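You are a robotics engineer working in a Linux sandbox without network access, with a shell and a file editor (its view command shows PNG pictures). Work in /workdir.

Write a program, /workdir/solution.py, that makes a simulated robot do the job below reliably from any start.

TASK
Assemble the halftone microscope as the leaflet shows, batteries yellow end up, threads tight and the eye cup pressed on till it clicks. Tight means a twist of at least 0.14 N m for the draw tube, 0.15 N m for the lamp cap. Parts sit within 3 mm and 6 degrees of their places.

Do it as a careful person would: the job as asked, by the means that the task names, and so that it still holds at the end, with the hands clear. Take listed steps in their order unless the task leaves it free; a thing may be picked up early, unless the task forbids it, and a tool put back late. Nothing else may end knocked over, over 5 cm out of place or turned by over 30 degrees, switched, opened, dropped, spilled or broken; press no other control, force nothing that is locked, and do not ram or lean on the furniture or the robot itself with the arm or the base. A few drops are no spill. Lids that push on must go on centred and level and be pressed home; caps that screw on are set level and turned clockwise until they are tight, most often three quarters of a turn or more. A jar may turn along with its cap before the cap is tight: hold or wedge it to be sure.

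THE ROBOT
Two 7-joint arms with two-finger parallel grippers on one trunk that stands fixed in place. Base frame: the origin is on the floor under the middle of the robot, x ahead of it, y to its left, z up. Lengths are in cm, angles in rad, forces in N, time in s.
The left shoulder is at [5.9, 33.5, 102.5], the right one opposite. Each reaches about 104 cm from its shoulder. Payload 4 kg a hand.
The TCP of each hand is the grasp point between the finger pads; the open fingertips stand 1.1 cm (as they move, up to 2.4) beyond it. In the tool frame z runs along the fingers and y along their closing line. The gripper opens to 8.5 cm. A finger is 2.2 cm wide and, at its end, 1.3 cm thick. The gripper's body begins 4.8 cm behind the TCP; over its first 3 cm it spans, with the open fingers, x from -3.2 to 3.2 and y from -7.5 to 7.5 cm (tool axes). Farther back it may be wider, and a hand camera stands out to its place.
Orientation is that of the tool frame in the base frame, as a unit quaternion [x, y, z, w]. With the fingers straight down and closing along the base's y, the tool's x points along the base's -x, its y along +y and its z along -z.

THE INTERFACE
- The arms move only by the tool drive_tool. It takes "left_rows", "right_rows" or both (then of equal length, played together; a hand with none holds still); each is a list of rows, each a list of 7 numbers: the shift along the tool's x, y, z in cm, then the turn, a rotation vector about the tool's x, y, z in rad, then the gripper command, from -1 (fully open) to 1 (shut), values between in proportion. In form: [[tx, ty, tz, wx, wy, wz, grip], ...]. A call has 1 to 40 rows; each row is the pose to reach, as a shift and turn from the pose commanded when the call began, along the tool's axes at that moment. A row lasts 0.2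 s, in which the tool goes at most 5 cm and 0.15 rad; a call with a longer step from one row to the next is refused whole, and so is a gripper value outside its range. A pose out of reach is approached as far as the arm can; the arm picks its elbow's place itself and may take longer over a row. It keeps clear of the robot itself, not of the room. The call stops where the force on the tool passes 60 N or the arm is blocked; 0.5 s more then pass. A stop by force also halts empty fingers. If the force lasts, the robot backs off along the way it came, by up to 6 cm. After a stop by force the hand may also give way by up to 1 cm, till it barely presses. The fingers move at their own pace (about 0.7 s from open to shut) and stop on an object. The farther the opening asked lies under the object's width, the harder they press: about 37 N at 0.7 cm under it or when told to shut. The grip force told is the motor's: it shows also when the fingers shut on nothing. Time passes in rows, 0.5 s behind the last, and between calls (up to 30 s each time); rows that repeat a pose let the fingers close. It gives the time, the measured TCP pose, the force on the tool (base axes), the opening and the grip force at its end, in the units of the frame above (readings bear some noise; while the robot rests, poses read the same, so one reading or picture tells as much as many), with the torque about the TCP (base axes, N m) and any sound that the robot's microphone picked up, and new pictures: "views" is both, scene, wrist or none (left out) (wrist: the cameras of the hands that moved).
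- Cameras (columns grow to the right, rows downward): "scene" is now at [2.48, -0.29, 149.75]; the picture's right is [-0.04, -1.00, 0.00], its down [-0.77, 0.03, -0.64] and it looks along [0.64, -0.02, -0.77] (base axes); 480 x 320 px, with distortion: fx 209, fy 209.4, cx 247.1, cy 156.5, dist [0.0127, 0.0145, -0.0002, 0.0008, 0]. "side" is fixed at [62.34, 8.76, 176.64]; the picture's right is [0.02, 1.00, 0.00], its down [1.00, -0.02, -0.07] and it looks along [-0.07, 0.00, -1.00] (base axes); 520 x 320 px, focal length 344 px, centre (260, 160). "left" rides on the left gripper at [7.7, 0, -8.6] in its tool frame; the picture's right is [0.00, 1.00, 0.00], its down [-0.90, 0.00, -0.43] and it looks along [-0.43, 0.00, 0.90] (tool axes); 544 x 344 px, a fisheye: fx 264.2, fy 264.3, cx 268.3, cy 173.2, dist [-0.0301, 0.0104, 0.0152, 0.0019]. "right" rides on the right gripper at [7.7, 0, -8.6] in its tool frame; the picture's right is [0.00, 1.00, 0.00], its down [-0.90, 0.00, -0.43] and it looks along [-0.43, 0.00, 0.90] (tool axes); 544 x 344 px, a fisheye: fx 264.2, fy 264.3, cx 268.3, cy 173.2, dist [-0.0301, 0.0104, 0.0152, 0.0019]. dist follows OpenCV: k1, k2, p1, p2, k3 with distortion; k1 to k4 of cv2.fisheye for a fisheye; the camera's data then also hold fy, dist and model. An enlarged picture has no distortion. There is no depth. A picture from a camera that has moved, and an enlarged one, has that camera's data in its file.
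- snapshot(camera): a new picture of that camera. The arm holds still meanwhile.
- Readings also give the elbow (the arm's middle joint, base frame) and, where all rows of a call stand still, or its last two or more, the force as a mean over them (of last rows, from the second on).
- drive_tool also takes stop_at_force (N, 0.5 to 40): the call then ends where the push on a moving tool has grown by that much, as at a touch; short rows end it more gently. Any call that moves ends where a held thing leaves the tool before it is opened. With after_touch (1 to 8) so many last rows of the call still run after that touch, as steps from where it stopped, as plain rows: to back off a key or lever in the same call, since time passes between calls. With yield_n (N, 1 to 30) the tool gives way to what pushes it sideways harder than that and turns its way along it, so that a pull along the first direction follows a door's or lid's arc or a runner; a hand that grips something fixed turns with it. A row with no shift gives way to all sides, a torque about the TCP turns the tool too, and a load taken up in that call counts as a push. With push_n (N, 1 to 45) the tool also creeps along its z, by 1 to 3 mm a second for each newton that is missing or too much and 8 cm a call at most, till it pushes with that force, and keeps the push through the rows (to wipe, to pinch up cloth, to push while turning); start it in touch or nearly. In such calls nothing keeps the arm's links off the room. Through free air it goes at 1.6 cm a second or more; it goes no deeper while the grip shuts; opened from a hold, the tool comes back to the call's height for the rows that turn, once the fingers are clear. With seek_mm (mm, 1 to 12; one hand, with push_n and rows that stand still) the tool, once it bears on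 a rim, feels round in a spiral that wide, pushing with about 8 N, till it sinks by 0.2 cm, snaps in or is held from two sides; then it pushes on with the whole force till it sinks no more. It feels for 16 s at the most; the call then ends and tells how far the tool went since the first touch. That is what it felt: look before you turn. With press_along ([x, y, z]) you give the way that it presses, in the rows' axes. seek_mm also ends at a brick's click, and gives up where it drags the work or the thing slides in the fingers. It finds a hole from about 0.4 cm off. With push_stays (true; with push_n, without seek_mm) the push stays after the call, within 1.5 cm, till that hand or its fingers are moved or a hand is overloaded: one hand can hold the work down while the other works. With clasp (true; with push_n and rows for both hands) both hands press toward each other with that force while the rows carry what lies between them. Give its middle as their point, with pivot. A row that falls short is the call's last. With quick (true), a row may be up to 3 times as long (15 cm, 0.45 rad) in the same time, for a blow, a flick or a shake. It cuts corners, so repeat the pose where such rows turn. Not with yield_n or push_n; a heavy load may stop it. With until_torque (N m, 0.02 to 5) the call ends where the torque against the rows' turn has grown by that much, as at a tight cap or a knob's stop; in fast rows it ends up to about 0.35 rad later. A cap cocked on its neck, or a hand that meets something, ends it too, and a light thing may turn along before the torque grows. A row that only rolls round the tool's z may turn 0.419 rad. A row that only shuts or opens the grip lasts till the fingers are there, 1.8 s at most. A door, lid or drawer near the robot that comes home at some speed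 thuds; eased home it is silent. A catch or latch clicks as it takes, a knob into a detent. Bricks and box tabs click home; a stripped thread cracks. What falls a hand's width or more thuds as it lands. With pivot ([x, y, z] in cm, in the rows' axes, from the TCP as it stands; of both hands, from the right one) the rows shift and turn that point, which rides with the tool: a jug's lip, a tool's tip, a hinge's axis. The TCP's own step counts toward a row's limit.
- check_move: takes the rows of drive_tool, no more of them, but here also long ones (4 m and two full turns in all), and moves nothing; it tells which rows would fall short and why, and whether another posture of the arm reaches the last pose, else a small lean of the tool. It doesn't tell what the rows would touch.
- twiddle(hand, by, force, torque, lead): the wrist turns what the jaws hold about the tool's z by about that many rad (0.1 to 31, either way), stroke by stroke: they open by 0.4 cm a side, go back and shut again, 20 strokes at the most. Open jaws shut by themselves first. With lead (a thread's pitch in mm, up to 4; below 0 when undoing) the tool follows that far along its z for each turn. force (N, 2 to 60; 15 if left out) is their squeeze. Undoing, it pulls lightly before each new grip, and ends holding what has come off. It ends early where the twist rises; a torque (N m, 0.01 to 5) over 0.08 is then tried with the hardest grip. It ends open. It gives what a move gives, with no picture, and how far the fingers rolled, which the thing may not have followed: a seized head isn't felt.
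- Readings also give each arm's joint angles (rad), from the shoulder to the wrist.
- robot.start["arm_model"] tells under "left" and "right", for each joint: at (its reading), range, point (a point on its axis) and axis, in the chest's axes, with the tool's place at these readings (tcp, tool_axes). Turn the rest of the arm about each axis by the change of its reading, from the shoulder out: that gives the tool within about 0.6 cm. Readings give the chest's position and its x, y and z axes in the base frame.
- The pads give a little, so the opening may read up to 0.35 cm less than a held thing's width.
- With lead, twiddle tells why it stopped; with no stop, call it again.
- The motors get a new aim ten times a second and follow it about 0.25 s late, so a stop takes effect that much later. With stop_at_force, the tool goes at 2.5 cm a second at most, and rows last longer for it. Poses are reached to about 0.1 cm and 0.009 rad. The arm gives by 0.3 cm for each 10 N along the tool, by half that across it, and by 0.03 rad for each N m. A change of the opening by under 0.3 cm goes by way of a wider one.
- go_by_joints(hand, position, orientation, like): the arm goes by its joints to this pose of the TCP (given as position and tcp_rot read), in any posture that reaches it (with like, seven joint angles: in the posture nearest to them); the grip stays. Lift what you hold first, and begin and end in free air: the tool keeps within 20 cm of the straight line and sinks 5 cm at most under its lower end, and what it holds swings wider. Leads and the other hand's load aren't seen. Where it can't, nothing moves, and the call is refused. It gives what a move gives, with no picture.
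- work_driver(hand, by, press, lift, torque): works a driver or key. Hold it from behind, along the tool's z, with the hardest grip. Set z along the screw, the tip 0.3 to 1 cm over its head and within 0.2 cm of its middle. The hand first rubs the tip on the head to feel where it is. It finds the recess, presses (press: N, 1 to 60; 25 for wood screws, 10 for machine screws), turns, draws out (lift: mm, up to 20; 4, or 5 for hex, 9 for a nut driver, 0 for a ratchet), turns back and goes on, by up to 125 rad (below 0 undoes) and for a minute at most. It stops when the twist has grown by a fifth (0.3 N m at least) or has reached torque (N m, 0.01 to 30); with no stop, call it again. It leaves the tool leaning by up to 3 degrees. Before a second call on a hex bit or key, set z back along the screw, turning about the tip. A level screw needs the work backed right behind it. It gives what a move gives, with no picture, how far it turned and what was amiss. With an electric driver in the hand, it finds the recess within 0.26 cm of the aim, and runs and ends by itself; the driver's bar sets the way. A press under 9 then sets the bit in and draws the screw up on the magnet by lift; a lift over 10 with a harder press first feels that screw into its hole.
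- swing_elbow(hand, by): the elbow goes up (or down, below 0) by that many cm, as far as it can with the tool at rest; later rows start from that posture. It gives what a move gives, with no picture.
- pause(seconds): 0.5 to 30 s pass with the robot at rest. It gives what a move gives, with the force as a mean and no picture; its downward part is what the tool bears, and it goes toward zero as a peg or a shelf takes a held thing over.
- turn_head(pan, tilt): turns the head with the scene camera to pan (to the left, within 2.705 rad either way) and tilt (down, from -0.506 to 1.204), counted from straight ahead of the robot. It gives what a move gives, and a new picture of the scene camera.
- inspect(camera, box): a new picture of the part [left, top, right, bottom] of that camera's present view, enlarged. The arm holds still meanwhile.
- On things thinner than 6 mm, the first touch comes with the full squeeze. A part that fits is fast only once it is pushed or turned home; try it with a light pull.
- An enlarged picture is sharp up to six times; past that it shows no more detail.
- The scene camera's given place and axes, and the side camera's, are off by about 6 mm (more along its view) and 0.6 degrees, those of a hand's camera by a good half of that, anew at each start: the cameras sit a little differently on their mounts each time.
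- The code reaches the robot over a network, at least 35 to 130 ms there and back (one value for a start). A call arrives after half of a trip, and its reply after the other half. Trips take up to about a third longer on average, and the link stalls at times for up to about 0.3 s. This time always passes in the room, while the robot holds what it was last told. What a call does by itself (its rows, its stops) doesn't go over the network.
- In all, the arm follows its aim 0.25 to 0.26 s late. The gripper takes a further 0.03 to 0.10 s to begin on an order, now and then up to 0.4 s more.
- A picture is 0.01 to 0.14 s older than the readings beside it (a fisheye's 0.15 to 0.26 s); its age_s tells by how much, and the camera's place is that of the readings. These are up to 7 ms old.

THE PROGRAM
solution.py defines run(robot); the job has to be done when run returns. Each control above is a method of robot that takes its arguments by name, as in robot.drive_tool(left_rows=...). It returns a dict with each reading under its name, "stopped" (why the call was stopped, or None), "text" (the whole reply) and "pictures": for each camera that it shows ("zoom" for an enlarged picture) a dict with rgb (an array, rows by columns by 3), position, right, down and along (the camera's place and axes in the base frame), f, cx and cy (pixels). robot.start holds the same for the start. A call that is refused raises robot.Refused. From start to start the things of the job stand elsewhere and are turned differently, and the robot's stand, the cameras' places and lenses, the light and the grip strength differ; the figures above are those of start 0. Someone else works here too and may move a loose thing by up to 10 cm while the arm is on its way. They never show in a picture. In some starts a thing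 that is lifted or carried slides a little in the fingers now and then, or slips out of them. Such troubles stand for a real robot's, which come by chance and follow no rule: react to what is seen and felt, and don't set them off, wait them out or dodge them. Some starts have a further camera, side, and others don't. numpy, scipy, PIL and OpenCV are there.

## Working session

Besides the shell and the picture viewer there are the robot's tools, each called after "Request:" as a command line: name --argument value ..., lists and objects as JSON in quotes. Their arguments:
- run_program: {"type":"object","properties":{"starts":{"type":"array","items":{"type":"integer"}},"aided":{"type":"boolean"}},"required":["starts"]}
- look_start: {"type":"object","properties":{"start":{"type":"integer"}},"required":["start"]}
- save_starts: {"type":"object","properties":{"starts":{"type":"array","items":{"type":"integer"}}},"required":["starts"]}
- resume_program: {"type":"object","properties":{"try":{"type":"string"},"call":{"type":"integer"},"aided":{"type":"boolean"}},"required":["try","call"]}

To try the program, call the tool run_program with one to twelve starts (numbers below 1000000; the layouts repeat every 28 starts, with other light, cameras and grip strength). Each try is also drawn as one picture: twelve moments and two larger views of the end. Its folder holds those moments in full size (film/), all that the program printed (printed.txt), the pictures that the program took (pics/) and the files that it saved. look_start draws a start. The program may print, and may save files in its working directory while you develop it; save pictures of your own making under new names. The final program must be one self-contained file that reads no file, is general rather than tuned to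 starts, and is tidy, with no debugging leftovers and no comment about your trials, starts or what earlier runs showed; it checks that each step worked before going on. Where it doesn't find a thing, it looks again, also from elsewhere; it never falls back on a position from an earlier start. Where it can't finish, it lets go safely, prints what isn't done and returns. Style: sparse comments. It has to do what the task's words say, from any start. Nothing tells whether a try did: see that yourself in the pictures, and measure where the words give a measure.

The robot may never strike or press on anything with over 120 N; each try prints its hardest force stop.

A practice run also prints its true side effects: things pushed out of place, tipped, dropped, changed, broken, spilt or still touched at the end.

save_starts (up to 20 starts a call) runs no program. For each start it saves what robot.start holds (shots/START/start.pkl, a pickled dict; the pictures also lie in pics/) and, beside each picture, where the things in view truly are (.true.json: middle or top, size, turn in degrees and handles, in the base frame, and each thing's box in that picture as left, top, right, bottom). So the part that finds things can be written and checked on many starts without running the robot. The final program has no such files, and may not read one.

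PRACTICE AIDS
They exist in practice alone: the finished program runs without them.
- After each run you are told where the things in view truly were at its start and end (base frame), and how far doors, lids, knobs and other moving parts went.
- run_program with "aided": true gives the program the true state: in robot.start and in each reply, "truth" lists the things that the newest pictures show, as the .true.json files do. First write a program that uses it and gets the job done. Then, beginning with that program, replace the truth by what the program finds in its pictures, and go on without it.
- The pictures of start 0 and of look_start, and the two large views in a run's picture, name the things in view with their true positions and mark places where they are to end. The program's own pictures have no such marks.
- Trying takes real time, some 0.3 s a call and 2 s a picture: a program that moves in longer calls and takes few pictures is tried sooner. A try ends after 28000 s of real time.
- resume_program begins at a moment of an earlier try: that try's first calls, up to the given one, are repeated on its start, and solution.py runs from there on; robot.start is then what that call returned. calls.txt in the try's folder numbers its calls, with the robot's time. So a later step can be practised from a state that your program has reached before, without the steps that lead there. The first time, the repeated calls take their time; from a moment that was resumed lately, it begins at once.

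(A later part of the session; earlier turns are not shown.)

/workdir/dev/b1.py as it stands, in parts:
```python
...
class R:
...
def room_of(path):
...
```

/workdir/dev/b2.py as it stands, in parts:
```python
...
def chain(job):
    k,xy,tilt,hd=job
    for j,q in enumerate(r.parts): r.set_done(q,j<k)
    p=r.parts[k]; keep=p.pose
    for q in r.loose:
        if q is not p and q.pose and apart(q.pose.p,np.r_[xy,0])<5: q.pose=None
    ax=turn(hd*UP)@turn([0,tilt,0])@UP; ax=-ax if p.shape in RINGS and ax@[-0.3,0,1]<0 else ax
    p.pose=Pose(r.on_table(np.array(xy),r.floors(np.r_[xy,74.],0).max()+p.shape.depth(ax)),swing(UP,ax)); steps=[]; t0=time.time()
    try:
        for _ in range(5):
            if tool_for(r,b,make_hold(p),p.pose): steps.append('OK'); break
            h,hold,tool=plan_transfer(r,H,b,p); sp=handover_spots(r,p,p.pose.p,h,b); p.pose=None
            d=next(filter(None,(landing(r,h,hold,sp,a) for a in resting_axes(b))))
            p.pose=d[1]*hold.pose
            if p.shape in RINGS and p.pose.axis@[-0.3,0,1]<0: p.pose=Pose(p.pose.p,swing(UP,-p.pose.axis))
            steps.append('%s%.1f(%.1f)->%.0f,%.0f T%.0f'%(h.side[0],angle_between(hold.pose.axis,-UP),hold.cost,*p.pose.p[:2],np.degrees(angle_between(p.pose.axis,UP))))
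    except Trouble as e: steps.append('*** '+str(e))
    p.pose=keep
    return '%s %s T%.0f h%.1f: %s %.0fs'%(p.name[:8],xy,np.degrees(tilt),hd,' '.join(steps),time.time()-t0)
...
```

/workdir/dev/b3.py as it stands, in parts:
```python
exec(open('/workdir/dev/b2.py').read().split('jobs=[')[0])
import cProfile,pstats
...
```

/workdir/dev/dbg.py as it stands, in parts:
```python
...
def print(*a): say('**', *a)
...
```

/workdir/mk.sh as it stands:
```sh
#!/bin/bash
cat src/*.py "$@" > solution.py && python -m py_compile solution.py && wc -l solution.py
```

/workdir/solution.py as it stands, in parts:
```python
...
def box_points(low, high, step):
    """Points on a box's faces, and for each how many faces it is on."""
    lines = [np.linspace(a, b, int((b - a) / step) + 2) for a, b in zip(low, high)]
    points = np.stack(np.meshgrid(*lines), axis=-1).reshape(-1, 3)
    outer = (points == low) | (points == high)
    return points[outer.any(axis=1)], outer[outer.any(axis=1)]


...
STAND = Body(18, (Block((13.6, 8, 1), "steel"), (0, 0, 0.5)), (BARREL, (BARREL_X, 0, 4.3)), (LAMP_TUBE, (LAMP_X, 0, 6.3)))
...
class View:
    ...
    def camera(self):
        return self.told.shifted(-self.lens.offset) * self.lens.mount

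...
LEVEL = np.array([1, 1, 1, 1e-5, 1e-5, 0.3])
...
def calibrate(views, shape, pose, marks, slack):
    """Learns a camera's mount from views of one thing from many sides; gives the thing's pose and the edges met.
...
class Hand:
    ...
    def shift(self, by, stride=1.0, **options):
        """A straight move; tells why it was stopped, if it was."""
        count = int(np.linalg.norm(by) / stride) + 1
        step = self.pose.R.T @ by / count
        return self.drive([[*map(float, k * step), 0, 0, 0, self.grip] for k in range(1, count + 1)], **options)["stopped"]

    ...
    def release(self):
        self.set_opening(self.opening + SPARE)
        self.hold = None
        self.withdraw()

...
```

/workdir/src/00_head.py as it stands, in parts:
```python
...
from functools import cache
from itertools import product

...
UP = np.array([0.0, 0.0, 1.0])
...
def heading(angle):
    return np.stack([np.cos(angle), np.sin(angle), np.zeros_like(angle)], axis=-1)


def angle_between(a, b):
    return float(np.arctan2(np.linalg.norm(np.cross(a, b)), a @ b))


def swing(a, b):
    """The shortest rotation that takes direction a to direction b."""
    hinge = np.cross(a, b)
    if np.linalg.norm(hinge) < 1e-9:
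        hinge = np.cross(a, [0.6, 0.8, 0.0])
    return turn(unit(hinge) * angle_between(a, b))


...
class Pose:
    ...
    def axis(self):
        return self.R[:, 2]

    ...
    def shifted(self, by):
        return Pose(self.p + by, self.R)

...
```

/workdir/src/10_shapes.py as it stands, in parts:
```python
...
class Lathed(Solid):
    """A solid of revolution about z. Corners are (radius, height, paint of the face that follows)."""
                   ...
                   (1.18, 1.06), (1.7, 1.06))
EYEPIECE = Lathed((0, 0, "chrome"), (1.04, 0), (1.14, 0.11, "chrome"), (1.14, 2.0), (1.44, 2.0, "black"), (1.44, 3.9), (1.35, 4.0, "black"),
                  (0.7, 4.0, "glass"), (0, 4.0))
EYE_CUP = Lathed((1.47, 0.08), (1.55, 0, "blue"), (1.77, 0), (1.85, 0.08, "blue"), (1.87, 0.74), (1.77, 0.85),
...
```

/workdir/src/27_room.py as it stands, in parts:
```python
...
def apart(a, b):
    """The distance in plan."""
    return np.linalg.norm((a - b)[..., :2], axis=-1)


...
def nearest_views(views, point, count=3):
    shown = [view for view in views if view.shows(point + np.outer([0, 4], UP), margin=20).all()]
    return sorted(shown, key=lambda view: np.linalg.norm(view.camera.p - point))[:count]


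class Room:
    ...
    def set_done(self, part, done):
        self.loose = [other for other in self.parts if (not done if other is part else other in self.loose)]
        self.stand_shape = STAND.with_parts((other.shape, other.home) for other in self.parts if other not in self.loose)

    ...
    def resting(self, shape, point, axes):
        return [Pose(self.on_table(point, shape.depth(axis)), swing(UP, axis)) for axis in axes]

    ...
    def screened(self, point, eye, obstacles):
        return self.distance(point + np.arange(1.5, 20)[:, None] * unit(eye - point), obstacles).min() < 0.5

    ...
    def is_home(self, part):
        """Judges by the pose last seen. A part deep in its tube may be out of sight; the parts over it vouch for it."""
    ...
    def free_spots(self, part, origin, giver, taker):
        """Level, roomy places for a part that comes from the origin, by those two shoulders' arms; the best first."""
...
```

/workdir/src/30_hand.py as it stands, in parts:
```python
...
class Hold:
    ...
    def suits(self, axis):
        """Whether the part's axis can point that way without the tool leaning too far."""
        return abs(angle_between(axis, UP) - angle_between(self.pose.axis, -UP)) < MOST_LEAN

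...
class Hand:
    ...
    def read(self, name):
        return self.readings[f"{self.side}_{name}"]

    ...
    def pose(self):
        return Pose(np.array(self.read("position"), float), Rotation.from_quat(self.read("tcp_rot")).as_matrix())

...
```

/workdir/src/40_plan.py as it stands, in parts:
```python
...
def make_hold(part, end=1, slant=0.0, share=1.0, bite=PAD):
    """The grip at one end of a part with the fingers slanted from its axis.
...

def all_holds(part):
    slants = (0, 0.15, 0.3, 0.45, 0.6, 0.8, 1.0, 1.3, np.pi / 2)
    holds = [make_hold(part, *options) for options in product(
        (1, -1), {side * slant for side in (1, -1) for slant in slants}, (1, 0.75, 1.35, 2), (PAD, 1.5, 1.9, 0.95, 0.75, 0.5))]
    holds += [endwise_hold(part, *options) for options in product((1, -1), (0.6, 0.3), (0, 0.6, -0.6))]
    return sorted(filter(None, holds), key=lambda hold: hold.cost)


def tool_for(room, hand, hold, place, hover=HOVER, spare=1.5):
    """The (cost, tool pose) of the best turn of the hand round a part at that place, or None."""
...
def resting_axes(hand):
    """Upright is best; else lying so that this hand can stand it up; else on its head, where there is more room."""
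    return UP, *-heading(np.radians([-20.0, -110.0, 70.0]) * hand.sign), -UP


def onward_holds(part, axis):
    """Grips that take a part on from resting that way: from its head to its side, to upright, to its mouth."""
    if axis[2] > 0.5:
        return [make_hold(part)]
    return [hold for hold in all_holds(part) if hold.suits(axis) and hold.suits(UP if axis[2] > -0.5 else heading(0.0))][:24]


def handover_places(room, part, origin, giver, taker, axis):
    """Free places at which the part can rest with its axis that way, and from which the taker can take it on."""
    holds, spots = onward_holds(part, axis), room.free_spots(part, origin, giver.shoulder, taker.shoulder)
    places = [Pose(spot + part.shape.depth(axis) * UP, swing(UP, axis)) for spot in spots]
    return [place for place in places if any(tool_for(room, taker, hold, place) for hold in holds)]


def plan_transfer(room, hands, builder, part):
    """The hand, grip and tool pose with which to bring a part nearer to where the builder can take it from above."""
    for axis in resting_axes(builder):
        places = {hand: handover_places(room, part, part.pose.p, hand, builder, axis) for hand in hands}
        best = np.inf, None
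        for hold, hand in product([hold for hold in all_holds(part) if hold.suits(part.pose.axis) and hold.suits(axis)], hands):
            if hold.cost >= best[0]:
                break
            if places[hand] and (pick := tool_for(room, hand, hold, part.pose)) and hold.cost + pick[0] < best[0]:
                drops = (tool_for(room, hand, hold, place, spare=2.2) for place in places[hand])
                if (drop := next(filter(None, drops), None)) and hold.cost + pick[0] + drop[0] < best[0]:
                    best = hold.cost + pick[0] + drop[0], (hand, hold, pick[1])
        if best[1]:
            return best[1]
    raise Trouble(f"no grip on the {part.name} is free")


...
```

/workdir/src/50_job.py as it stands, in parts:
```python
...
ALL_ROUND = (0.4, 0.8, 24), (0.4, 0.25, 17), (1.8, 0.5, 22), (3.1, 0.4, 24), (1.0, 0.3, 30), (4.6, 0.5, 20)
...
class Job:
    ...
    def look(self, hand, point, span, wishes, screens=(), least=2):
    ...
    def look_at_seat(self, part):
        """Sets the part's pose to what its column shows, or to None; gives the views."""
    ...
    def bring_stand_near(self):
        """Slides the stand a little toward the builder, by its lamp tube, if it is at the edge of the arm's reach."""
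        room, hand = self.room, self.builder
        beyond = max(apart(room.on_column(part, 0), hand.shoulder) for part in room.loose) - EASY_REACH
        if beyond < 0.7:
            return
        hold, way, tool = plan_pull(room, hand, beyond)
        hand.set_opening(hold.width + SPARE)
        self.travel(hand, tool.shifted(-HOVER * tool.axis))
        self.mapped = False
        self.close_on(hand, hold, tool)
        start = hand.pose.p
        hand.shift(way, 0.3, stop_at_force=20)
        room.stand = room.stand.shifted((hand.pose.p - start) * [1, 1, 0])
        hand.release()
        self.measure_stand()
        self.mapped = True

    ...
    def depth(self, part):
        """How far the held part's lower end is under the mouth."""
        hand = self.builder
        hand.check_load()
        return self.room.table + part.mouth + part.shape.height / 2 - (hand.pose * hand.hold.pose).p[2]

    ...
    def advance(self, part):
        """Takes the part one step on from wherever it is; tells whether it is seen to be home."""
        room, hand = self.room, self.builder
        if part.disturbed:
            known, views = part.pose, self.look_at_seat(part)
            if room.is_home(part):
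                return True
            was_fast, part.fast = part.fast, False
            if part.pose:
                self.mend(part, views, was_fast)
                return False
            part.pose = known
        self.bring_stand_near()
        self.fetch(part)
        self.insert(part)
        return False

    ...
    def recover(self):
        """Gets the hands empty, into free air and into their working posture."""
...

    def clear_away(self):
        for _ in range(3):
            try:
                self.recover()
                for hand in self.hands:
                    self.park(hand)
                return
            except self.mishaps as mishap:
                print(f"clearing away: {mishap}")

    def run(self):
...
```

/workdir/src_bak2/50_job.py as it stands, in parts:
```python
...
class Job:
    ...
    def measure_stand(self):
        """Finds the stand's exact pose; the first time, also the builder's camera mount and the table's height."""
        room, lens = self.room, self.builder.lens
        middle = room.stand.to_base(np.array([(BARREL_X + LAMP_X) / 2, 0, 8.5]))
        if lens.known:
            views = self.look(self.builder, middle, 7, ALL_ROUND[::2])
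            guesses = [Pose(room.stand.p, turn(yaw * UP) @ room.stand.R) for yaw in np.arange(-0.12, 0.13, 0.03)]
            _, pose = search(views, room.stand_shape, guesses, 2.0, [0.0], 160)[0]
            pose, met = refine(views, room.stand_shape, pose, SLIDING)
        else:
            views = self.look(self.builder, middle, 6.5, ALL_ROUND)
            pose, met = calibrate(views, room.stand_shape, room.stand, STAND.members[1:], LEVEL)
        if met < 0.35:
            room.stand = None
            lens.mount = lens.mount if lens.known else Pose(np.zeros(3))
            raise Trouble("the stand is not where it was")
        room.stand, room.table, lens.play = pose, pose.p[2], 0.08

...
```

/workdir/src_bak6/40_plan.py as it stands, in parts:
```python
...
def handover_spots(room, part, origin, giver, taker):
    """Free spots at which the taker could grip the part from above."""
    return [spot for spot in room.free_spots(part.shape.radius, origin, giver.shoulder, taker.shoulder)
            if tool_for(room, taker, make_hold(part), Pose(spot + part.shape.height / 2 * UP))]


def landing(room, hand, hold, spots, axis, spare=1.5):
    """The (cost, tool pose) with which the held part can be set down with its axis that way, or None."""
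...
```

```bash
cd /workdir && sed -i 's/^def all_holds(part):/@cache\ndef all_holds(part):/' src/40_plan.py && python - <<'E'
s=open('dev/b2.py').read()
s=s.replace("sp=handover_spots(r,p,p.pose.p,h,b); p.pose=None","o=p.pose.p; p.pose=None")
s=s.replace("d=next(filter(None,(landing(r,h,hold,sp,a) for a in resting_axes(b))))","d=next(filter(None,(tool_for(r,h,hold,pl.shifted(0.25*UP)) for a in filter(hold.suits,resting_axes(b)) for pl in handover_places(r,p,o,h,b,a))))")
s=s.replace("p.pose=d[1]*hold.pose","p.pose=(d[1]*hold.pose).shifted(-0.25*UP)")
open('dev/b2.py','w').write(s)
E
time OMP_NUM_THREADS=1 timeout 560 python dev/b2.py runs/028_start17/views.pkl "[(7,(69.3,-24.3),np.pi/2,3.49),(7,(66,-27),np.pi/2,3.4),(7,(69.3,-24.3),np.pi,0)]+[(k,xy,t,h) for k in (0,3,4,5,7,8) for xy,t,h in (((67,-30),np.pi/2,0.3),((52,-20),np.pi/2,4.5),((78,-15),np.pi,0),((55,25),np.pi/2,1.5))]"
```

```text
second b (69.3, -24.3) T90 h3.5: *** no grip on the second battery is free 57s
second b (66, -27) T90 h3.4: *** no grip on the second battery is free 44s
second b (69.3, -24.3) T180 h0.0: r3.1(0.0)->69,-24 T180 r3.1(0.0)->69,-24 T180 r3.1(0.0)->69,-24 T180 r3.1(0.0)->69,-24 T180 r3.1(0.0)->69,-24 T180 230s
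objectiv (67, -30) T90 h0.3: *** no grip on the objective lens is free 48s
objectiv (52, -20) T90 h4.5: l2.5(2.2)->56,-12 T0 OK 89s
objectiv (78, -15) T180 h0.0: r0.1(1.1)->70,-22 T0 OK 20s
objectiv (55, 25) T90 h1.5: l1.0(2.9)->53,12 T0 OK 15s
draw tub (67, -30) T90 h0.3: r1.8(2.8)->68,-18 T90 r0.6(1.6)->68,-18 T0 OK 75s
draw tub (52, -20) T90 h4.5: l2.1(2.1)->53,7 T90 r0.6(1.2)->62,-14 T0 OK 59s
draw tub (78, -15) T180 h0.0: l2.1(2.4)->55,-4 T90 l0.6(1.2)->55,-4 T0 OK 57s
draw tub (55, 25) T90 h1.5: l0.6(1.2)->55,4 T0 OK 15s
eyepiece (67, -30) T90 h0.3: r1.6(3.4)->63,-48 T90 r0.6(1.4)->63,-48 T0 OK 71s
eyepiece (52, -20) T90 h4.5: r1.8(2.8)->63,-44 T90 r0.6(1.4)->63,-44 T0 OK 59s
eyepiece (78, -15) T180 h0.0: l2.1(8.0)->56,0 T90 r0.6(1.4)->62,-14 T0 OK 62s
eyepiece (55, 25) T90 h1.5: l0.6(1.4)->56,4 T0 OK 18s
real	9m20.033s
user	1m12.141s
sys	0m0.631s
```

```bash
cd /workdir && cat > dev/g1.py <<'E'
exec(open('/workdir/dev/b1.py').read().split('def one')[0])
r=room_of('runs/028_start17/views.pkl')
H=[Hand(R,k,dict(R.start)) for k in ('left','right')]; b=H[1]
for j,q in enumerate(r.parts): r.set_done(q,j<7)
p=r.parts[7]; ax=heading(3.49); p.pose=Pose(np.array([69.3,-24.3,74.72]),swing(UP,ax))
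for g in H:
  print(g.side)
  for s in r.free_spots(p,p.pose.p,g.shoulder,b.shoulder):
    t0=time.time()
    print(s, '%.0f'%apart(s,b.shoulder), [sum(bool(tool_for(r,b,h,Pose(s+p.shape.depth(a)*UP,swing(UP,a)))) for h in onward_holds(p,a)) for a in resting_axes(b)], '%.1f'%(time.time()-t0))
for a in resting_axes(b)[1::3]: print([(round(h.cost,2),round(angle_between(h.pose.axis,-UP),2)) for h in onward_holds(p,a)])
print(len(all_holds(p)))
E
time OMP_NUM_THREADS=1 timeout 560 python dev/g1.py
```

```text
left
[62.   -4.75 74.9 ] 63 [1, 0, 0, 0, 24] 6.2
[63.   -0.75 74.9 ] 66 [1, 0, 0, 0, 24] 6.4
[ 61.75 -12.75  74.  ] 60 [1, 0, 0, 0, 24] 4.7
[65.25 -7.25 74.9 ] 65 [1, 0, 0, 0, 24] 5.9
[ 56.75 -11.75  74.  ] 55 [1, 0, 0, 0, 24] 4.9
[56.25 -7.75 74.  ] 57 [1, 0, 0, 0, 24] 5.2
[56.25 -3.5  74.  ] 59 [1, 0, 0, 0, 24] 5.8
[56.5  0.5 74. ] 61 [1, 0, 0, 0, 24] 6.4
[ 65.75 -13.    74.  ] 63 [1, 0, 0, 0, 24] 6.1
[ 54.   -14.75  74.  ] 52 [1, 0, 0, 0, 24] 7.1
[ 58.25 -15.5   74.  ] 55 [1, 0, 0, 0, 24] 4.9
[55.    4.25 74.  ] 62 [1, 0, 0, 0, 24] 6.8
right
[ 69.25 -24.25  74.  ] 64 [1, 0, 0, 0, 24] 4.4
[ 71.25 -27.75  74.  ] 66 [1, 0, 0, 0, 24] 3.9
[ 69.5  -20.25  74.  ] 65 [1, 0, 0, 0, 24] 4.4
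[ 71.   -31.75  74.  ] 65 [1, 0, 0, 0, 24] 5.0
[ 67. -17.  74.] 63 [1, 0, 0, 0, 24] 5.3
[ 63.75 -14.5   74.  ] 61 [1, 0, 0, 0, 24] 6.2
[ 71.5  -35.75  74.  ] 66 [1, 0, 0, 0, 24] 5.4
[ 70.25 -39.75  74.  ] 65 [1, 0, 0, 0, 24] 4.7
[65.5  -7.25 74.9 ] 65 [1, 0, 0, 0, 24] 6.1
[ 67.5 -13.   74. ] 65 [1, 0, 0, 0, 24] 4.2
[ 67.25 -42.5   74.  ] 62 [1, 0, 0, 0, 24] 4.7
[ 70.75 -44.5   74.  ] 66 [1, 0, 0, 0, 24] 6.2
[(np.float64(1.29), 0.6), (np.float64(1.29), 0.6), (np.float64(1.32), 0.6), (np.float64(1.32), 0.6), (np.float64(1.34), 0.6), (np.float64(1.34), 0.6), (np.float64(1.4), 0.6), (np.float64(1.4), 0.6), (np.float64(1.41), 0.6), (np.float64(1.41), 0.6), (np.float64(1.41), 0.6), (np.float64(1.41), 0.6), (np.float64(1.42), 0.6), (np.float64(1.42), 0.6), (np.float64(1.44), 0.6), (np.float64(1.44), 0.6), (np.float64(1.45), 0.6), (np.float64(1.45), 0.6), (np.float64(1.51), 0.6), (np.float64(1.51), 0.6), (np.float64(1.53), 0.6), (np.float64(1.53), 0.6), (np.float64(1.53), 0.6), (np.float64(1.53), 0.6)]
[(np.float64(1.27), 2.54), (np.float64(1.27), 2.54), (np.float64(1.29), 2.54), (np.float64(1.29), 2.54), (np.float64(1.32), 2.54), (np.float64(1.32), 2.54), (np.float64(1.34), 2.54), (np.float64(1.34), 2.54), (np.float64(1.4), 2.54), (np.float64(1.4), 2.54), (np.float64(1.41), 2.54), (np.float64(1.41), 2.54), (np.float64(1.41), 2.54), (np.float64(1.41), 2.54), (np.float64(1.44), 2.54), (np.float64(1.44), 2.54), (np.float64(1.45), 2.54), (np.float64(1.45), 2.54), (np.float64(1.47), 2.54), (np.float64(1.47), 2.54), (np.float64(1.51), 2.54), (np.float64(1.51), 2.54), (np.float64(1.53), 2.54), (np.float64(1.53), 2.54)]
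790
real	3m33.655s
user	3m30.547s
sys	0m0.747s
```

```bash
cd /workdir && python - <<'E'
def sub(f,a,b):
    s=open(f).read(); assert s.count(a)==1,(f,a,s.count(a)); open(f,'w').write(s.replace(a,b))
s=open('src/40_plan.py').read()
a=s.index('def onward_holds'); b=s.index('def plan_transfer')
s=s[:a]+'''@cache
def turning_holds(part, hand, end):
    """The best grips with which to get a part from lying to standing with that end up, or back, on a bare table."""
    bare = Room()
    places = bare.resting(part.shape, hand.shoulder + [45, 0, 0], [np.array([0.0, 1, 0]), end * UP])
    holds = (hold for hold in all_holds(part) if hold.suits(end * UP) and all(tool_for(bare, hand, hold, place) for place in places))
    return list(islice(holds, 12))


def handover_places(room, part, origin, giver, taker, axis):
    """Free places at which the part can rest with its axis that way, and from which the taker can take it on."""
    holds = [make_hold(part)] if axis[2] > 0.5 else turning_holds(part, taker, 1 if axis[2] > -0.5 else -1)
    places = [Pose(spot + part.shape.depth(axis) * UP, swing(UP, axis))
              for spot in room.free_spots(part, origin, giver.shoulder, taker.shoulder)]
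    return [place for place in places if any(tool_for(room, taker, hold, place) for hold in holds)]


'''+s[b:]
open('src/40_plan.py','w').write(s)
sub('src/00_head.py','import product','import islice, product')
s=open('dev/g1.py').read()
s=s.replace("onward_holds(p,a)) for a in resting_axes(b)]","turning_holds(p,b,1)) for a in resting_axes(b)[1:4]]").split("for a in resting_axes(b)[1::3]")[0]
s+='''
for k in (0,3,4,5,6,8):
  for e in (1,-1):
    t0=time.time(); print(r.parts[k].name,e,' '.join('%.1f/%.1f'%(h.cost,angle_between(h.pose.axis,-e*UP)) for h in turning_holds(r.parts[k],b,e)),'%.1f'%(time.time()-t0))
'''
open('dev/g1.py','w').write(s)
E
time OMP_NUM_THREADS=1 timeout 560 python dev/g1.py
```

```text
left
[62.   -4.75 74.9 ] 63 [5, 7, 2] 5.2
[63.   -0.75 74.9 ] 66 [5, 7, 0] 0.7
[ 61.75 -12.75  74.  ] 60 [2, 1, 3] 0.5
[65.25 -7.25 74.9 ] 65 [5, 7, 2] 0.6
[ 56.75 -11.75  74.  ] 55 [0, 0, 6] 0.7
[56.25 -7.75 74.  ] 57 [1, 0, 7] 0.6
[56.25 -3.5  74.  ] 59 [2, 0, 4] 0.6
[56.5  0.5 74. ] 61 [5, 0, 2] 0.8
[ 65.75 -13.    74.  ] 63 [0, 4, 3] 0.6
[ 54.   -14.75  74.  ] 52 [0, 0, 7] 0.6
[ 58.25 -15.5   74.  ] 55 [0, 0, 7] 0.5
[55.    4.25 74.  ] 62 [7, 7, 0] 0.6
right
[ 69.25 -24.25  74.  ] 64 [0, 0, 7] 0.5
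[ 71.25 -27.75  74.  ] 66 [0, 0, 7] 0.5
[ 69.5  -20.25  74.  ] 65 [0, 1, 7] 0.6
[ 71.   -31.75  74.  ] 65 [0, 0, 7] 0.5
[ 67. -17.  74.] 63 [0, 3, 7] 0.6
[ 63.75 -14.5   74.  ] 61 [0, 7, 7] 0.7
[ 71.5  -35.75  74.  ] 66 [0, 0, 7] 0.6
[ 70.25 -39.75  74.  ] 65 [5, 0, 0] 0.5
[65.5  -7.25 74.9 ] 65 [5, 7, 2] 0.6
[ 67.5 -13.   74. ] 65 [0, 3, 2] 0.5
[ 67.25 -42.5   74.  ] 62 [5, 0, 0] 0.5
[ 70.75 -44.5   74.  ] 66 [5, 0, 0] 0.5
objective lens 1 2.9/1.0 7.3/0.6 8.0/1.0 2.3
objective lens -1 2.2/0.6 2.8/1.0 8.0/1.0 2.3
draw tube 1 1.2/0.6 1.2/0.6 1.3/0.6 1.3/0.6 1.3/0.6 1.4/0.6 1.4/0.6 1.4/0.6 1.5/0.6 1.6/0.8 1.6/0.8 1.6/0.6 2.3
draw tube -1 1.3/0.6 1.3/0.6 1.3/0.6 1.4/0.6 1.4/0.6 1.4/0.6 1.4/0.6 1.5/0.6 1.5/0.6 1.5/0.6 1.6/0.6 1.6/0.6 2.3
eyepiece 1 1.2/0.6 1.2/0.6 1.3/0.6 1.3/0.6 1.4/0.6 1.4/0.6 1.5/0.6 1.5/0.6 1.6/0.8 1.6/0.8 1.6/0.6 1.6/0.8 2.8
eyepiece -1 1.2/0.6 1.2/0.6 1.5/0.6 1.6/0.6 1.6/0.8 1.6/0.8 1.6/0.8 1.6/0.8 1.7/0.6 1.8/0.6 1.8/0.6 1.9/0.8 2.2
eye cup 1 1.4/0.6 1.4/0.6 1.4/0.6 1.5/0.6 1.5/0.6 1.5/0.6 1.6/0.6 1.6/0.6 1.7/0.8 1.7/0.8 1.8/0.8 1.8/0.8 2.3
eye cup -1 2.2/0.6 2.2/0.6 2.3/0.8 2.3/0.8 2.4/0.8 2.8/1.0 2.9/1.0 2.9/1.0 3.0/1.0 7.6/0.8 1.9
first battery 1 1.6/0.6 1.8/0.6 2.2/0.8 2.3/0.8 2.5/1.0 2.6/1.0 7.2/0.6 3.6
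first battery -1 1.6/0.6 1.8/0.6 2.1/0.6 2.2/0.8 2.3/0.8 2.5/1.0 2.5/1.0 4.4
lamp cap 1 1.4/0.6 1.4/0.6 1.5/0.6 1.5/0.6 1.6/0.6 1.8/0.8 1.8/0.6 1.8/0.8 1.9/0.8 1.9/0.6 1.9/0.6 2.0/0.8 2.4
lamp cap -1 1.4/0.6 1.4/0.6 1.5/0.6 1.5/0.6 1.6/0.6 1.8/0.8 1.8/0.8 1.8/0.6 1.8/0.6 1.9/0.8 1.9/0.6 1.9/0.8 2.5
real	2m0.116s
user	1m57.659s
sys	0m0.501s
```

```bash
cd /workdir && time OMP_NUM_THREADS=1 timeout 575 python dev/b2.py runs/028_start17/views.pkl "[(7,(69.3,-24.3),np.pi/2,3.49),(7,(66,-27),np.pi/2,3.4),(7,(69.3,-24.3),np.pi,0),(0,(67,-30),np.pi/2,0.3)]+[(k,xy,t,h) for k in (5,7,8) for xy,t,h in (((67,-30),np.pi/2,0.3),((52,-20),np.pi/2,4.5),((78,-15),np.pi,0),((55,25),np.pi/2,1.5))]"
```

```text
second b (69.3, -24.3) T90 h3.5: r1.6(4.2)->70,-40 T90 r0.6(1.6)->70,-40 T0 OK 60s
second b (66, -27) T90 h3.4: r1.6(3.3)->69,-41 T90 r0.6(1.6)->69,-41 T0 OK 62s
second b (69.3, -24.3) T180 h0.0: r2.5(1.6)->70,-20 T90 r1.0(2.5)->70,-20 T0 OK 109s
objectiv (67, -30) T90 h0.3: r1.6(3.5)->71,-39 T90 r0.6(7.3)->71,-39 T0 OK 44s
eye cup (67, -30) T90 h0.3: r1.3(3.0)->67,-46 T90 r0.6(1.4)->67,-46 T0 OK 60s
eye cup (52, -20) T90 h4.5: l2.1(2.8)->55,-4 T90 l0.6(1.4)->63,-3 T0 OK 31s
eye cup (78, -15) T180 h0.0: l2.5(2.2)->64,-2 T90 r0.6(1.4)->64,-2 T0 OK 36s
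eye cup (55, 25) T90 h1.5: l0.6(1.4)->63,-1 T0 OK 13s
second b (67, -30) T90 h0.3: r1.6(3.3)->67,-48 T90 r0.6(1.6)->67,-48 T0 OK 55s
second b (52, -20) T90 h4.5: r1.8(2.9)->63,-44 T90 r0.6(1.6)->63,-44 T0 OK 52s
second b (78, -15) T180 h0.0: l2.5(1.6)->62,-5 T90 r0.6(1.6)->62,-5 T0 OK 124s
second b (55, 25) T90 h1.5: l0.6(1.6)->62,0 T0 OK 19s
lamp cap (67, -30) T90 h0.3: r1.6(3.2)->67,-48 T90 r0.6(1.6)->67,-48 T0 OK 69s
lamp cap (52, -20) T90 h4.5: l2.1(2.3)->56,-4 T90 l0.6(1.6)->63,-4 T0 OK 52s
lamp cap (78, -15) T180 h0.0: r2.5(1.8)->70,-17 T90 r1.0(2.2)->70,-17 T0 OK 77s
lamp cap (55, 25) T90 h1.5: l0.6(1.6)->63,-0 T0 OK 19s
real	8m58.636s
user	15m41.792s
sys	0m0.874s
```

```bash
cd /workdir && python - <<'E'
def sub(f,a,b):
    s=open(f).read(); assert s.count(a)==1,(f,a,s.count(a)); open(f,'w').write(s.replace(a,b))
sub('src/50_job.py','''    def clear_away(self):
        for _ in range(3):
            try:
                self.recover()
''','''    def clear_away(self):
        """Parks both hands empty. A part for which no place is found is set down gently where it is."""
        for attempt in range(4):
            try:
                for hand in self.hands:
                    if hand.hold and attempt > 1:
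                        hand.shift((self.room.table - hand.pose.p[2]) * UP, stop_at_force=3)
                        hand.release()
                self.recover()
''')
sub('src/10_shapes.py','''EYEPIECE = Lathed((0, 0, "chrome"), (1.04, 0), (1.14, 0.11, "chrome"), (1.14, 2.0), (1.44, 2.0, "black"), (1.44, 3.9), (1.35, 4.0, "black"),
                  (0.7, 4.0, "glass"), (0, 4.0))''','''EYEPIECE = Lathed((0, 0, "chrome"), (1.04, 0), (1.14, 0.11, "chrome"), (1.14, 2.0), (1.44, 2.0, "black"), (1.44, 3.9),
                  (1.35, 4.0, "black"), (0.7, 4.0, "glass"), (0, 4.0))''')
E
./mk.sh && python - <<'E'
import ast,re,collections
s=open('/workdir/solution.py').read(); t=ast.parse(s)
words=collections.Counter(re.findall(r'[A-Za-z_]\w*',s))
names=set()
for n in ast.walk(t):
    if isinstance(n,(ast.FunctionDef,ast.ClassDef)): names.add(n.name)
    elif isinstance(n,ast.Name) and isinstance(n.ctx,ast.Store): names.add(n.id)
    elif isinstance(n,ast.Attribute) and isinstance(n.ctx,ast.Store): names.add(n.attr)
    elif isinstance(n,ast.alias): names.add(n.name.split('.')[-1])
print('once:',[n for n in names if words[n]<2])
for f in ast.walk(t):
    if isinstance(f,ast.FunctionDef):
        loads={n.id for n in ast.walk(f) if isinstance(n,ast.Name) and isinstance(n.ctx,ast.Load)}
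        st={n.id for n in ast.walk(f) if isinstance(n,ast.Name) and isinstance(n.ctx,ast.Store)}|{a.arg for a in f.args.args}
        u=st-loads-{'_','self'}
        if u: print(f.name,u)
print('long',[(i+1,len(l)) for i,l in enumerate(s.split('\n')) if len(l)>130])
print('doc',sum(bool(ast.get_docstring(n)) for n in ast.walk(t) if isinstance(n,(ast.FunctionDef,ast.ClassDef))),'of',sum(isinstance(n,(ast.FunctionDef,ast.ClassDef)) for n in ast.walk(t)))
E
grep -n "#" solution.py; grep -n "open(\|import " solution.py
```

```text
1690 solution.py
once: ['__mul__', 'numpy']
all_edges {'eye'}
advance {'hand'}
long [(797, 133), (973, 132), (1056, 137), (1108, 132), (1224, 133), (1349, 134)]
doc 101 of 211
75:# ---------------------------------------------------------------- shapes
276:# ---------------------------------------------------------------- pictures
410:# Middle and spread of each paint's tone (log of red/green, blue/green and green), counted from the tablecloth's.
626:# ---------------------------------------------------------------- the table and what is on it
890:# ---------------------------------------------------------------- hands
1093:# ---------------------------------------------------------------- planning
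1271:# ---------------------------------------------------------------- the job
1315:    # Finding things
1405:    # Handling
1511:    # Assembling
2:from dataclasses import dataclass, field
3:from functools import cache
4:from itertools import islice, product
6:import cv2
7:import numpy as np
8:from scipy import fft
9:from scipy.optimize import least_squares, linear_sum_assignment
10:from scipy.spatial.transform import Rotation
```

```bash
cd /workdir && python - <<'E'
import ast
s=open('/workdir/solution.py').read(); t=ast.parse(s)
for n in sorted((n for n in ast.walk(t) if isinstance(n,(ast.FunctionDef,ast.ClassDef)) and ast.get_docstring(n)),key=lambda n:n.lineno):
    print(n.name,'|',ast.get_docstring(n).replace('\n\n',' // ')[:110])
E
for l in 797 973 1056 1108 1224 1349; do sed -n ${l}p solution.py; done
```

```text
Trouble | A step went wrong in a way that another try may mend.
swing | The shortest rotation that takes direction a to direction b.
Solid | A shape in its own frame, with the origin at its middle.
edges | Points and tangents of the edges that show from the eye.
patches | Points of the painted faces that show from the eye, and the area that each takes up there, by paint.
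Lathed | A solid of revolution about z. Corners are (radius, height, paint of the face that follows).
aspect | The shape looks the same all round, so what shows is worked out once for each tilt and distance.
distance | To the cylinder that holds the shape.
depth | How far the lowest point lies under the middle when the shape's axis points that way.
box_points | Points on a box's faces, and for each how many faces it is on.
Body | Upright shapes fixed together, each at its offset. The origin is under the middle, on the table.
Fitted | A shape that sits at an offset in a body, which hides some of it.
Lens | What has been learnt about a hand camera: errors of its mount and its told place, and the tablecloth's tone.
View | An enlarged picture, which is a plain pinhole view.
shows | Whether the points lie in the picture and clear of the open fingers.
outline | The shape's edges here: points in the base frame, their pixels and the normals there.
nearest_edges | How far along each normal the picture has an edge, and how clear that edge is.
edge_equations | Linear equations, in cm, for a shift and turn of the pose and of the camera's mount, with their weights.
refine | Draws the pose onto the pictures' edges, and with it the mount of the lens, if one is given. // The slack coun
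Evidence | A small copy of a view round a point: edge directions and paints, to be matched with templates.
scores | From 0 to 1, the match of the shape, turned as in the pose, with its origin at each pixel.
directions | Axes spread evenly over a band of tilts from upright.
search | For each guess at one spot, the best (score, pose) within reach and at one of the rises over it; best first.
polish | The pose drawn onto the edges, with a score that blends its match and the share of its edges met.
in_fingers | The pose of a held part, which may have slid down or tipped between the pads, and the share of edges met.
calibrate | Learns a camera's mount from views of one thing from many sides; gives the thing's pose and the edges met. // 
Chart | Survey pictures laid onto a level plane: for each cell, how well it fits each paint.
fit | The mean over the views of the best fit among the paints.
detail | High where edges run in all directions, as they do round a small part.
rectangle | The score and pose of the rectangle that has the most of one fit inside and of the other round it.
hull | The convex hull of the large patches of a fit.
peaks | The highest cells, each that far from the others.
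Part | Heights count from the table: the mouth that takes the part, and the part's middle once it is home. // The fin
sunk | How far the top lies under the mouth once the part is home.
apart | The distance in plan.
attitudes | The ways that a shape's axis may point. Of a ring's like ends, the one toward the hands counts as its top.
obstacles | Shapes and poses of all that is on the table, but for that part.
map_out | Finds the table's edge, the leaflet, the board and the stand in the pictures of a survey.
find_body | The board or the stand, by its base's colour first and then by its edges.
follow_stand | Brings the stand's pose up to date, if the views show it near its place; tells whether they do.
floors | Heights over the table at which a part near this spot may rest.
open_ground | Where on the table a loose part may be: not at the leaflet or on any large print.
find_parts | Matches the loose parts with the likely spots of the survey.
assign | Shares the things sighted out among the loose parts. Sightings at one place are of one thing.
forget | Drops the sightings at the spot, or just those of one shape; gives the best score among them.
identify | What close views show at the spot: this shape or one that looks like it.
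at_rest | The pose made exact, with the knowledge that a part which is all but upright stands flat on a floor.
at_column | The part's pose if the views show it in or on its mouth, else None. Amid bare metal, edges tell more than pain
is_home | Judges by the pose last seen. A part deep in its tube may be out of sight; the parts over it vouch for it.
free_spots | Level, roomy places for a part that comes from the origin, by those two shoulders' arms; the best first.
tool_axes | Fingers down and turned by yaw about the vertical, then leant by a level rotation vector.
fingertip | How far the fingertips stand beyond the TCP.
Hold | A grip on a part: the part's pose in the tool frame and its width between the pads.
suits | Whether the part's axis can point that way without the tool leaning too far.
squared | This grip on the part at that pose, once the pads have centred it and set it square.
overhang | How far the held part stands out beyond the fingertips.
yaw | The yaw of the tool at that point when the wrist has been turned by twist from pointing away.
reaches | Whether the arm, with its elbow up, can take this pose.
unwind | Rises to that height and goes by the joints to the place of rest, in the posture that the work is planned for.
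move | Goes through the poses in free air.
shift | A straight move; tells why it was stopped, if it was.
settle | Works off the arm's small level error. The arm only answers to a step of some size, so each one has a hop.
wiggle | Pushes along the tool while it goes once round a small circle and rolls to and fro.
picture | An enlarged view that takes in that span on each side of the point.
looking_at | The tool pose whose camera sees the point clear of the fingers, at that pitch from straight down.
hand_points | Points on the hand in the tool frame, and the margin that each needs.
clearance | The least gap between the hand, with what it holds, and the obstacles.
route | Poses that take the hand to the goal through free air, as low as can be.
viewpoints | For each wished (twist, pitch, distance), a tool pose much like it that is free and adds a new view.
make_hold | The grip at one end of a part with the fingers slanted from its axis. // One corner of the pads reaches that s
endwise_hold | The grip across both ends, for a part that has rolled up against something.
tool_for | The (cost, tool pose) of the best turn of the hand round a part at that place, or None.
resting_axes | Upright is best; else lying so that this hand can stand it up; else on its head, where there is more room.
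turning_holds | The best grips with which to get a part from lying to standing with that end up, or back, on a bare table.
handover_places | Free places at which the part can rest with its axis that way, and from which the taker can take it on.
plan_transfer | The hand, grip and tool pose with which to bring a part nearer to where the builder can take it from above.
plan_pull | The grip on the lamp tube, the shift and the tool pose with which to get the stand that much nearer the should
survey | Pictures the whole table, from other places each time, and finds everything on it.
measure_stand | Finds the stand's exact pose; the first time, also the builder's camera mount and the table's height.
locate | Finds the part's exact pose, and gives the close views of it.
learn_mount | Calibrates the helper's camera on a part that is within its easy reach.
look_at_seat | Sets the part's pose to what its column shows, or to None; gives the views.
close_on | Goes the last of the way to the tool pose with care, and shuts the fingers.
check_hold | Looks at how the part sits in the fingers now; tells whether that was plain to see.
put_down | Sets the held part down within the builder's reach, or else anywhere.
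lands | Lowers the held part till it bears; tells whether that was on the floor meant for it.
fetch | Gets the part into the builder's fingers, gripped straight from above.
bring_stand_near | Slides the stand a little toward the builder, by its lamp tube, if it is at the edge of the arm's reach.
over_mouth | The builder's pose that has its part upright and that far over the mouth.
depth | How far the held part's lower end is under the mouth.
insert | Brings the held part to its mouth and makes the joint.
make_joint | Lowers the held part until it bears, presses or screws it home and lets go.
screw | Turns the part stroke by stroke until it is tight. Meanwhile the stand bears it, not the hand.
regrip | Opens the fingers, winds the wrist back for a new stroke and grips again.
tighten | Turns on in small steps until the twist is well over what is asked, or the pads slip. Gives the twist borne.
advance | Takes the part one step on from wherever it is; tells whether it is seen to be home.
mend | Goes on with a part that is in line with its mouth but not home, or else takes it off. // A thread that got ti
recover | Gets the hands empty, into free air and into their working posture.
install | Tells whether the part got home. When things keep going wrong, the table is surveyed anew.
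clear_away | Parks both hands empty. A part for which no place is found is set down gently where it is.
run | Follows the leaflet. The eye cup, next to which the fingers work last, is checked again at the end.
                if views := nearest_views([view for view in chart.views if not self.screened(point, view.camera.p, columns)], point):
        self.clicked |= any(line.startswith("heard") and ("snap" in line or "click" in line) for line in reply["text"].splitlines())
        rows = [[radius * np.cos(a), radius * np.sin(a), 0, 0, 0, 0.12 * np.sin(2 * a), self.grip] for a in np.arange(1, 13) * np.pi / 6]
    faces = [(box_points(low, high, step)[0] * [1, side, 1], margin) for (low, high, step, margin), side in product(boxes, (1, -1))]
    holds = (hold for hold in all_holds(part) if hold.suits(end * UP) and all(tool_for(bare, hand, hold, place) for place in places))
        pose, met = calibrate(self.look(self.builder, middle, 6.5, ALL_ROUND), room.stand_shape, room.stand, STAND.members[1:], LEVEL)
```

```bash
cd /workdir && cp -r src src_bak7 && python - <<'E'
import glob,re
drop=["The shortest rotation","Points and tangents of","To the cylinder","Axes spread evenly","The mean over the views","The convex hull","The highest cells",
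"Shapes and poses of all","Finds the table's edge","The board or the stand","Matches the loose parts","How far the fingertips","How far the held part stands","Goes through the poses",
"Pushes along the tool while","An enlarged view that","The least gap between","Pictures the whole table","Finds the part's exact pose","Goes the last of the way","Sets the held part down within",
"Gets the part into the builder","The builder's pose that has","How far the held part's lower","Brings the held part to its","Lowers the held part until it bears, presses","Opens the fingers, winds",
"Gets the hands empty","Where on the table a loose","Calibrates the helper's","Rises to that height","Whether the points lie in","The shape's edges here","Points on a box's faces","What close views show",
"Whether the arm, with","How far along each normal","Points of the painted faces","A straight move; tells","Level, roomy places","A shape in its own frame"]
drop.remove("A shape in its own frame")
n=0
for f in glob.glob('src/*.py'):
    L=open(f).read().split('\n'); K=[l for l in L if not any(l.strip().startswith('"""'+d) and l.rstrip().endswith('"""') for d in drop)]
    n+=len(L)-len(K); open(f,'w').write('\n'.join(K))
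print(n,len(drop))
def sub(f,a,b):
    s=open(f).read(); assert s.count(a)==1,(f,a,s.count(a)); open(f,'w').write(s.replace(a,b))
sub('src/27_room.py','''                if views := nearest_views([view for view in chart.views if not self.screened(point, view.camera.p, columns)], point):
''','''                clear = [view for view in chart.views if not self.screened(point, view.camera.p, columns)]
                if views := nearest_views(clear, point):
''')
sub('src/30_hand.py','''        self.clicked |= any(line.startswith("heard") and ("snap" in line or "click" in line) for line in reply["text"].splitlines())
''','''        heard = " ".join(line for line in reply["text"].splitlines() if line.startswith("heard"))
        self.clicked |= "snap" in heard or "click" in heard
''')
sub('src/30_hand.py','''        rows = [[radius * np.cos(a), radius * np.sin(a), 0, 0, 0, 0.12 * np.sin(2 * a), self.grip] for a in np.arange(1, 13) * np.pi / 6]
''','''        angles = np.arange(1, 13) * np.pi / 6
        rows = [[radius * np.cos(a), radius * np.sin(a), 0, 0, 0, 0.12 * np.sin(2 * a), self.grip] for a in angles]
''')
sub('src/40_plan.py','''    faces = [(box_points(low, high, step)[0] * [1, side, 1], margin) for (low, high, step, margin), side in product(boxes, (1, -1))]
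''','''    faces = [(box_points(low, high, step)[0] * [1, side, 1], margin)
             for (low, high, step, margin), side in product(boxes, (1, -1))]
''')
sub('src/40_plan.py','''    holds = (hold for hold in all_holds(part) if hold.suits(end * UP) and all(tool_for(bare, hand, hold, place) for place in places))
''','''    holds = (hold for hold in all_holds(part)
             if hold.suits(end * UP) and all(tool_for(bare, hand, hold, place) for place in places))
''')
sub('src/50_job.py','''        pose, met = calibrate(self.look(self.builder, middle, 6.5, ALL_ROUND), room.stand_shape, room.stand, STAND.members[1:], LEVEL)
''','''        views = self.look(self.builder, middle, 6.5, ALL_ROUND)
        pose, met = calibrate(views, room.stand_shape, room.stand, STAND.members[1:], LEVEL)
''')
sub('src/50_job.py','''        room, hand = self.room, self.builder
        if part.disturbed:
            known, views = part.pose, self.look_at_seat(part)
            if room.is_home(part):''','''        if part.disturbed:
            known, views = part.pose, self.look_at_seat(part)
            if self.room.is_home(part):''')
E
./mk.sh && python -c "import solution" && grep -c '"""' solution.py && md5sum solution.py
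```

```text
40 40
1655 solution.py
67
af48d113f1b3138b86ff5dbed18fd926  solution.py
```

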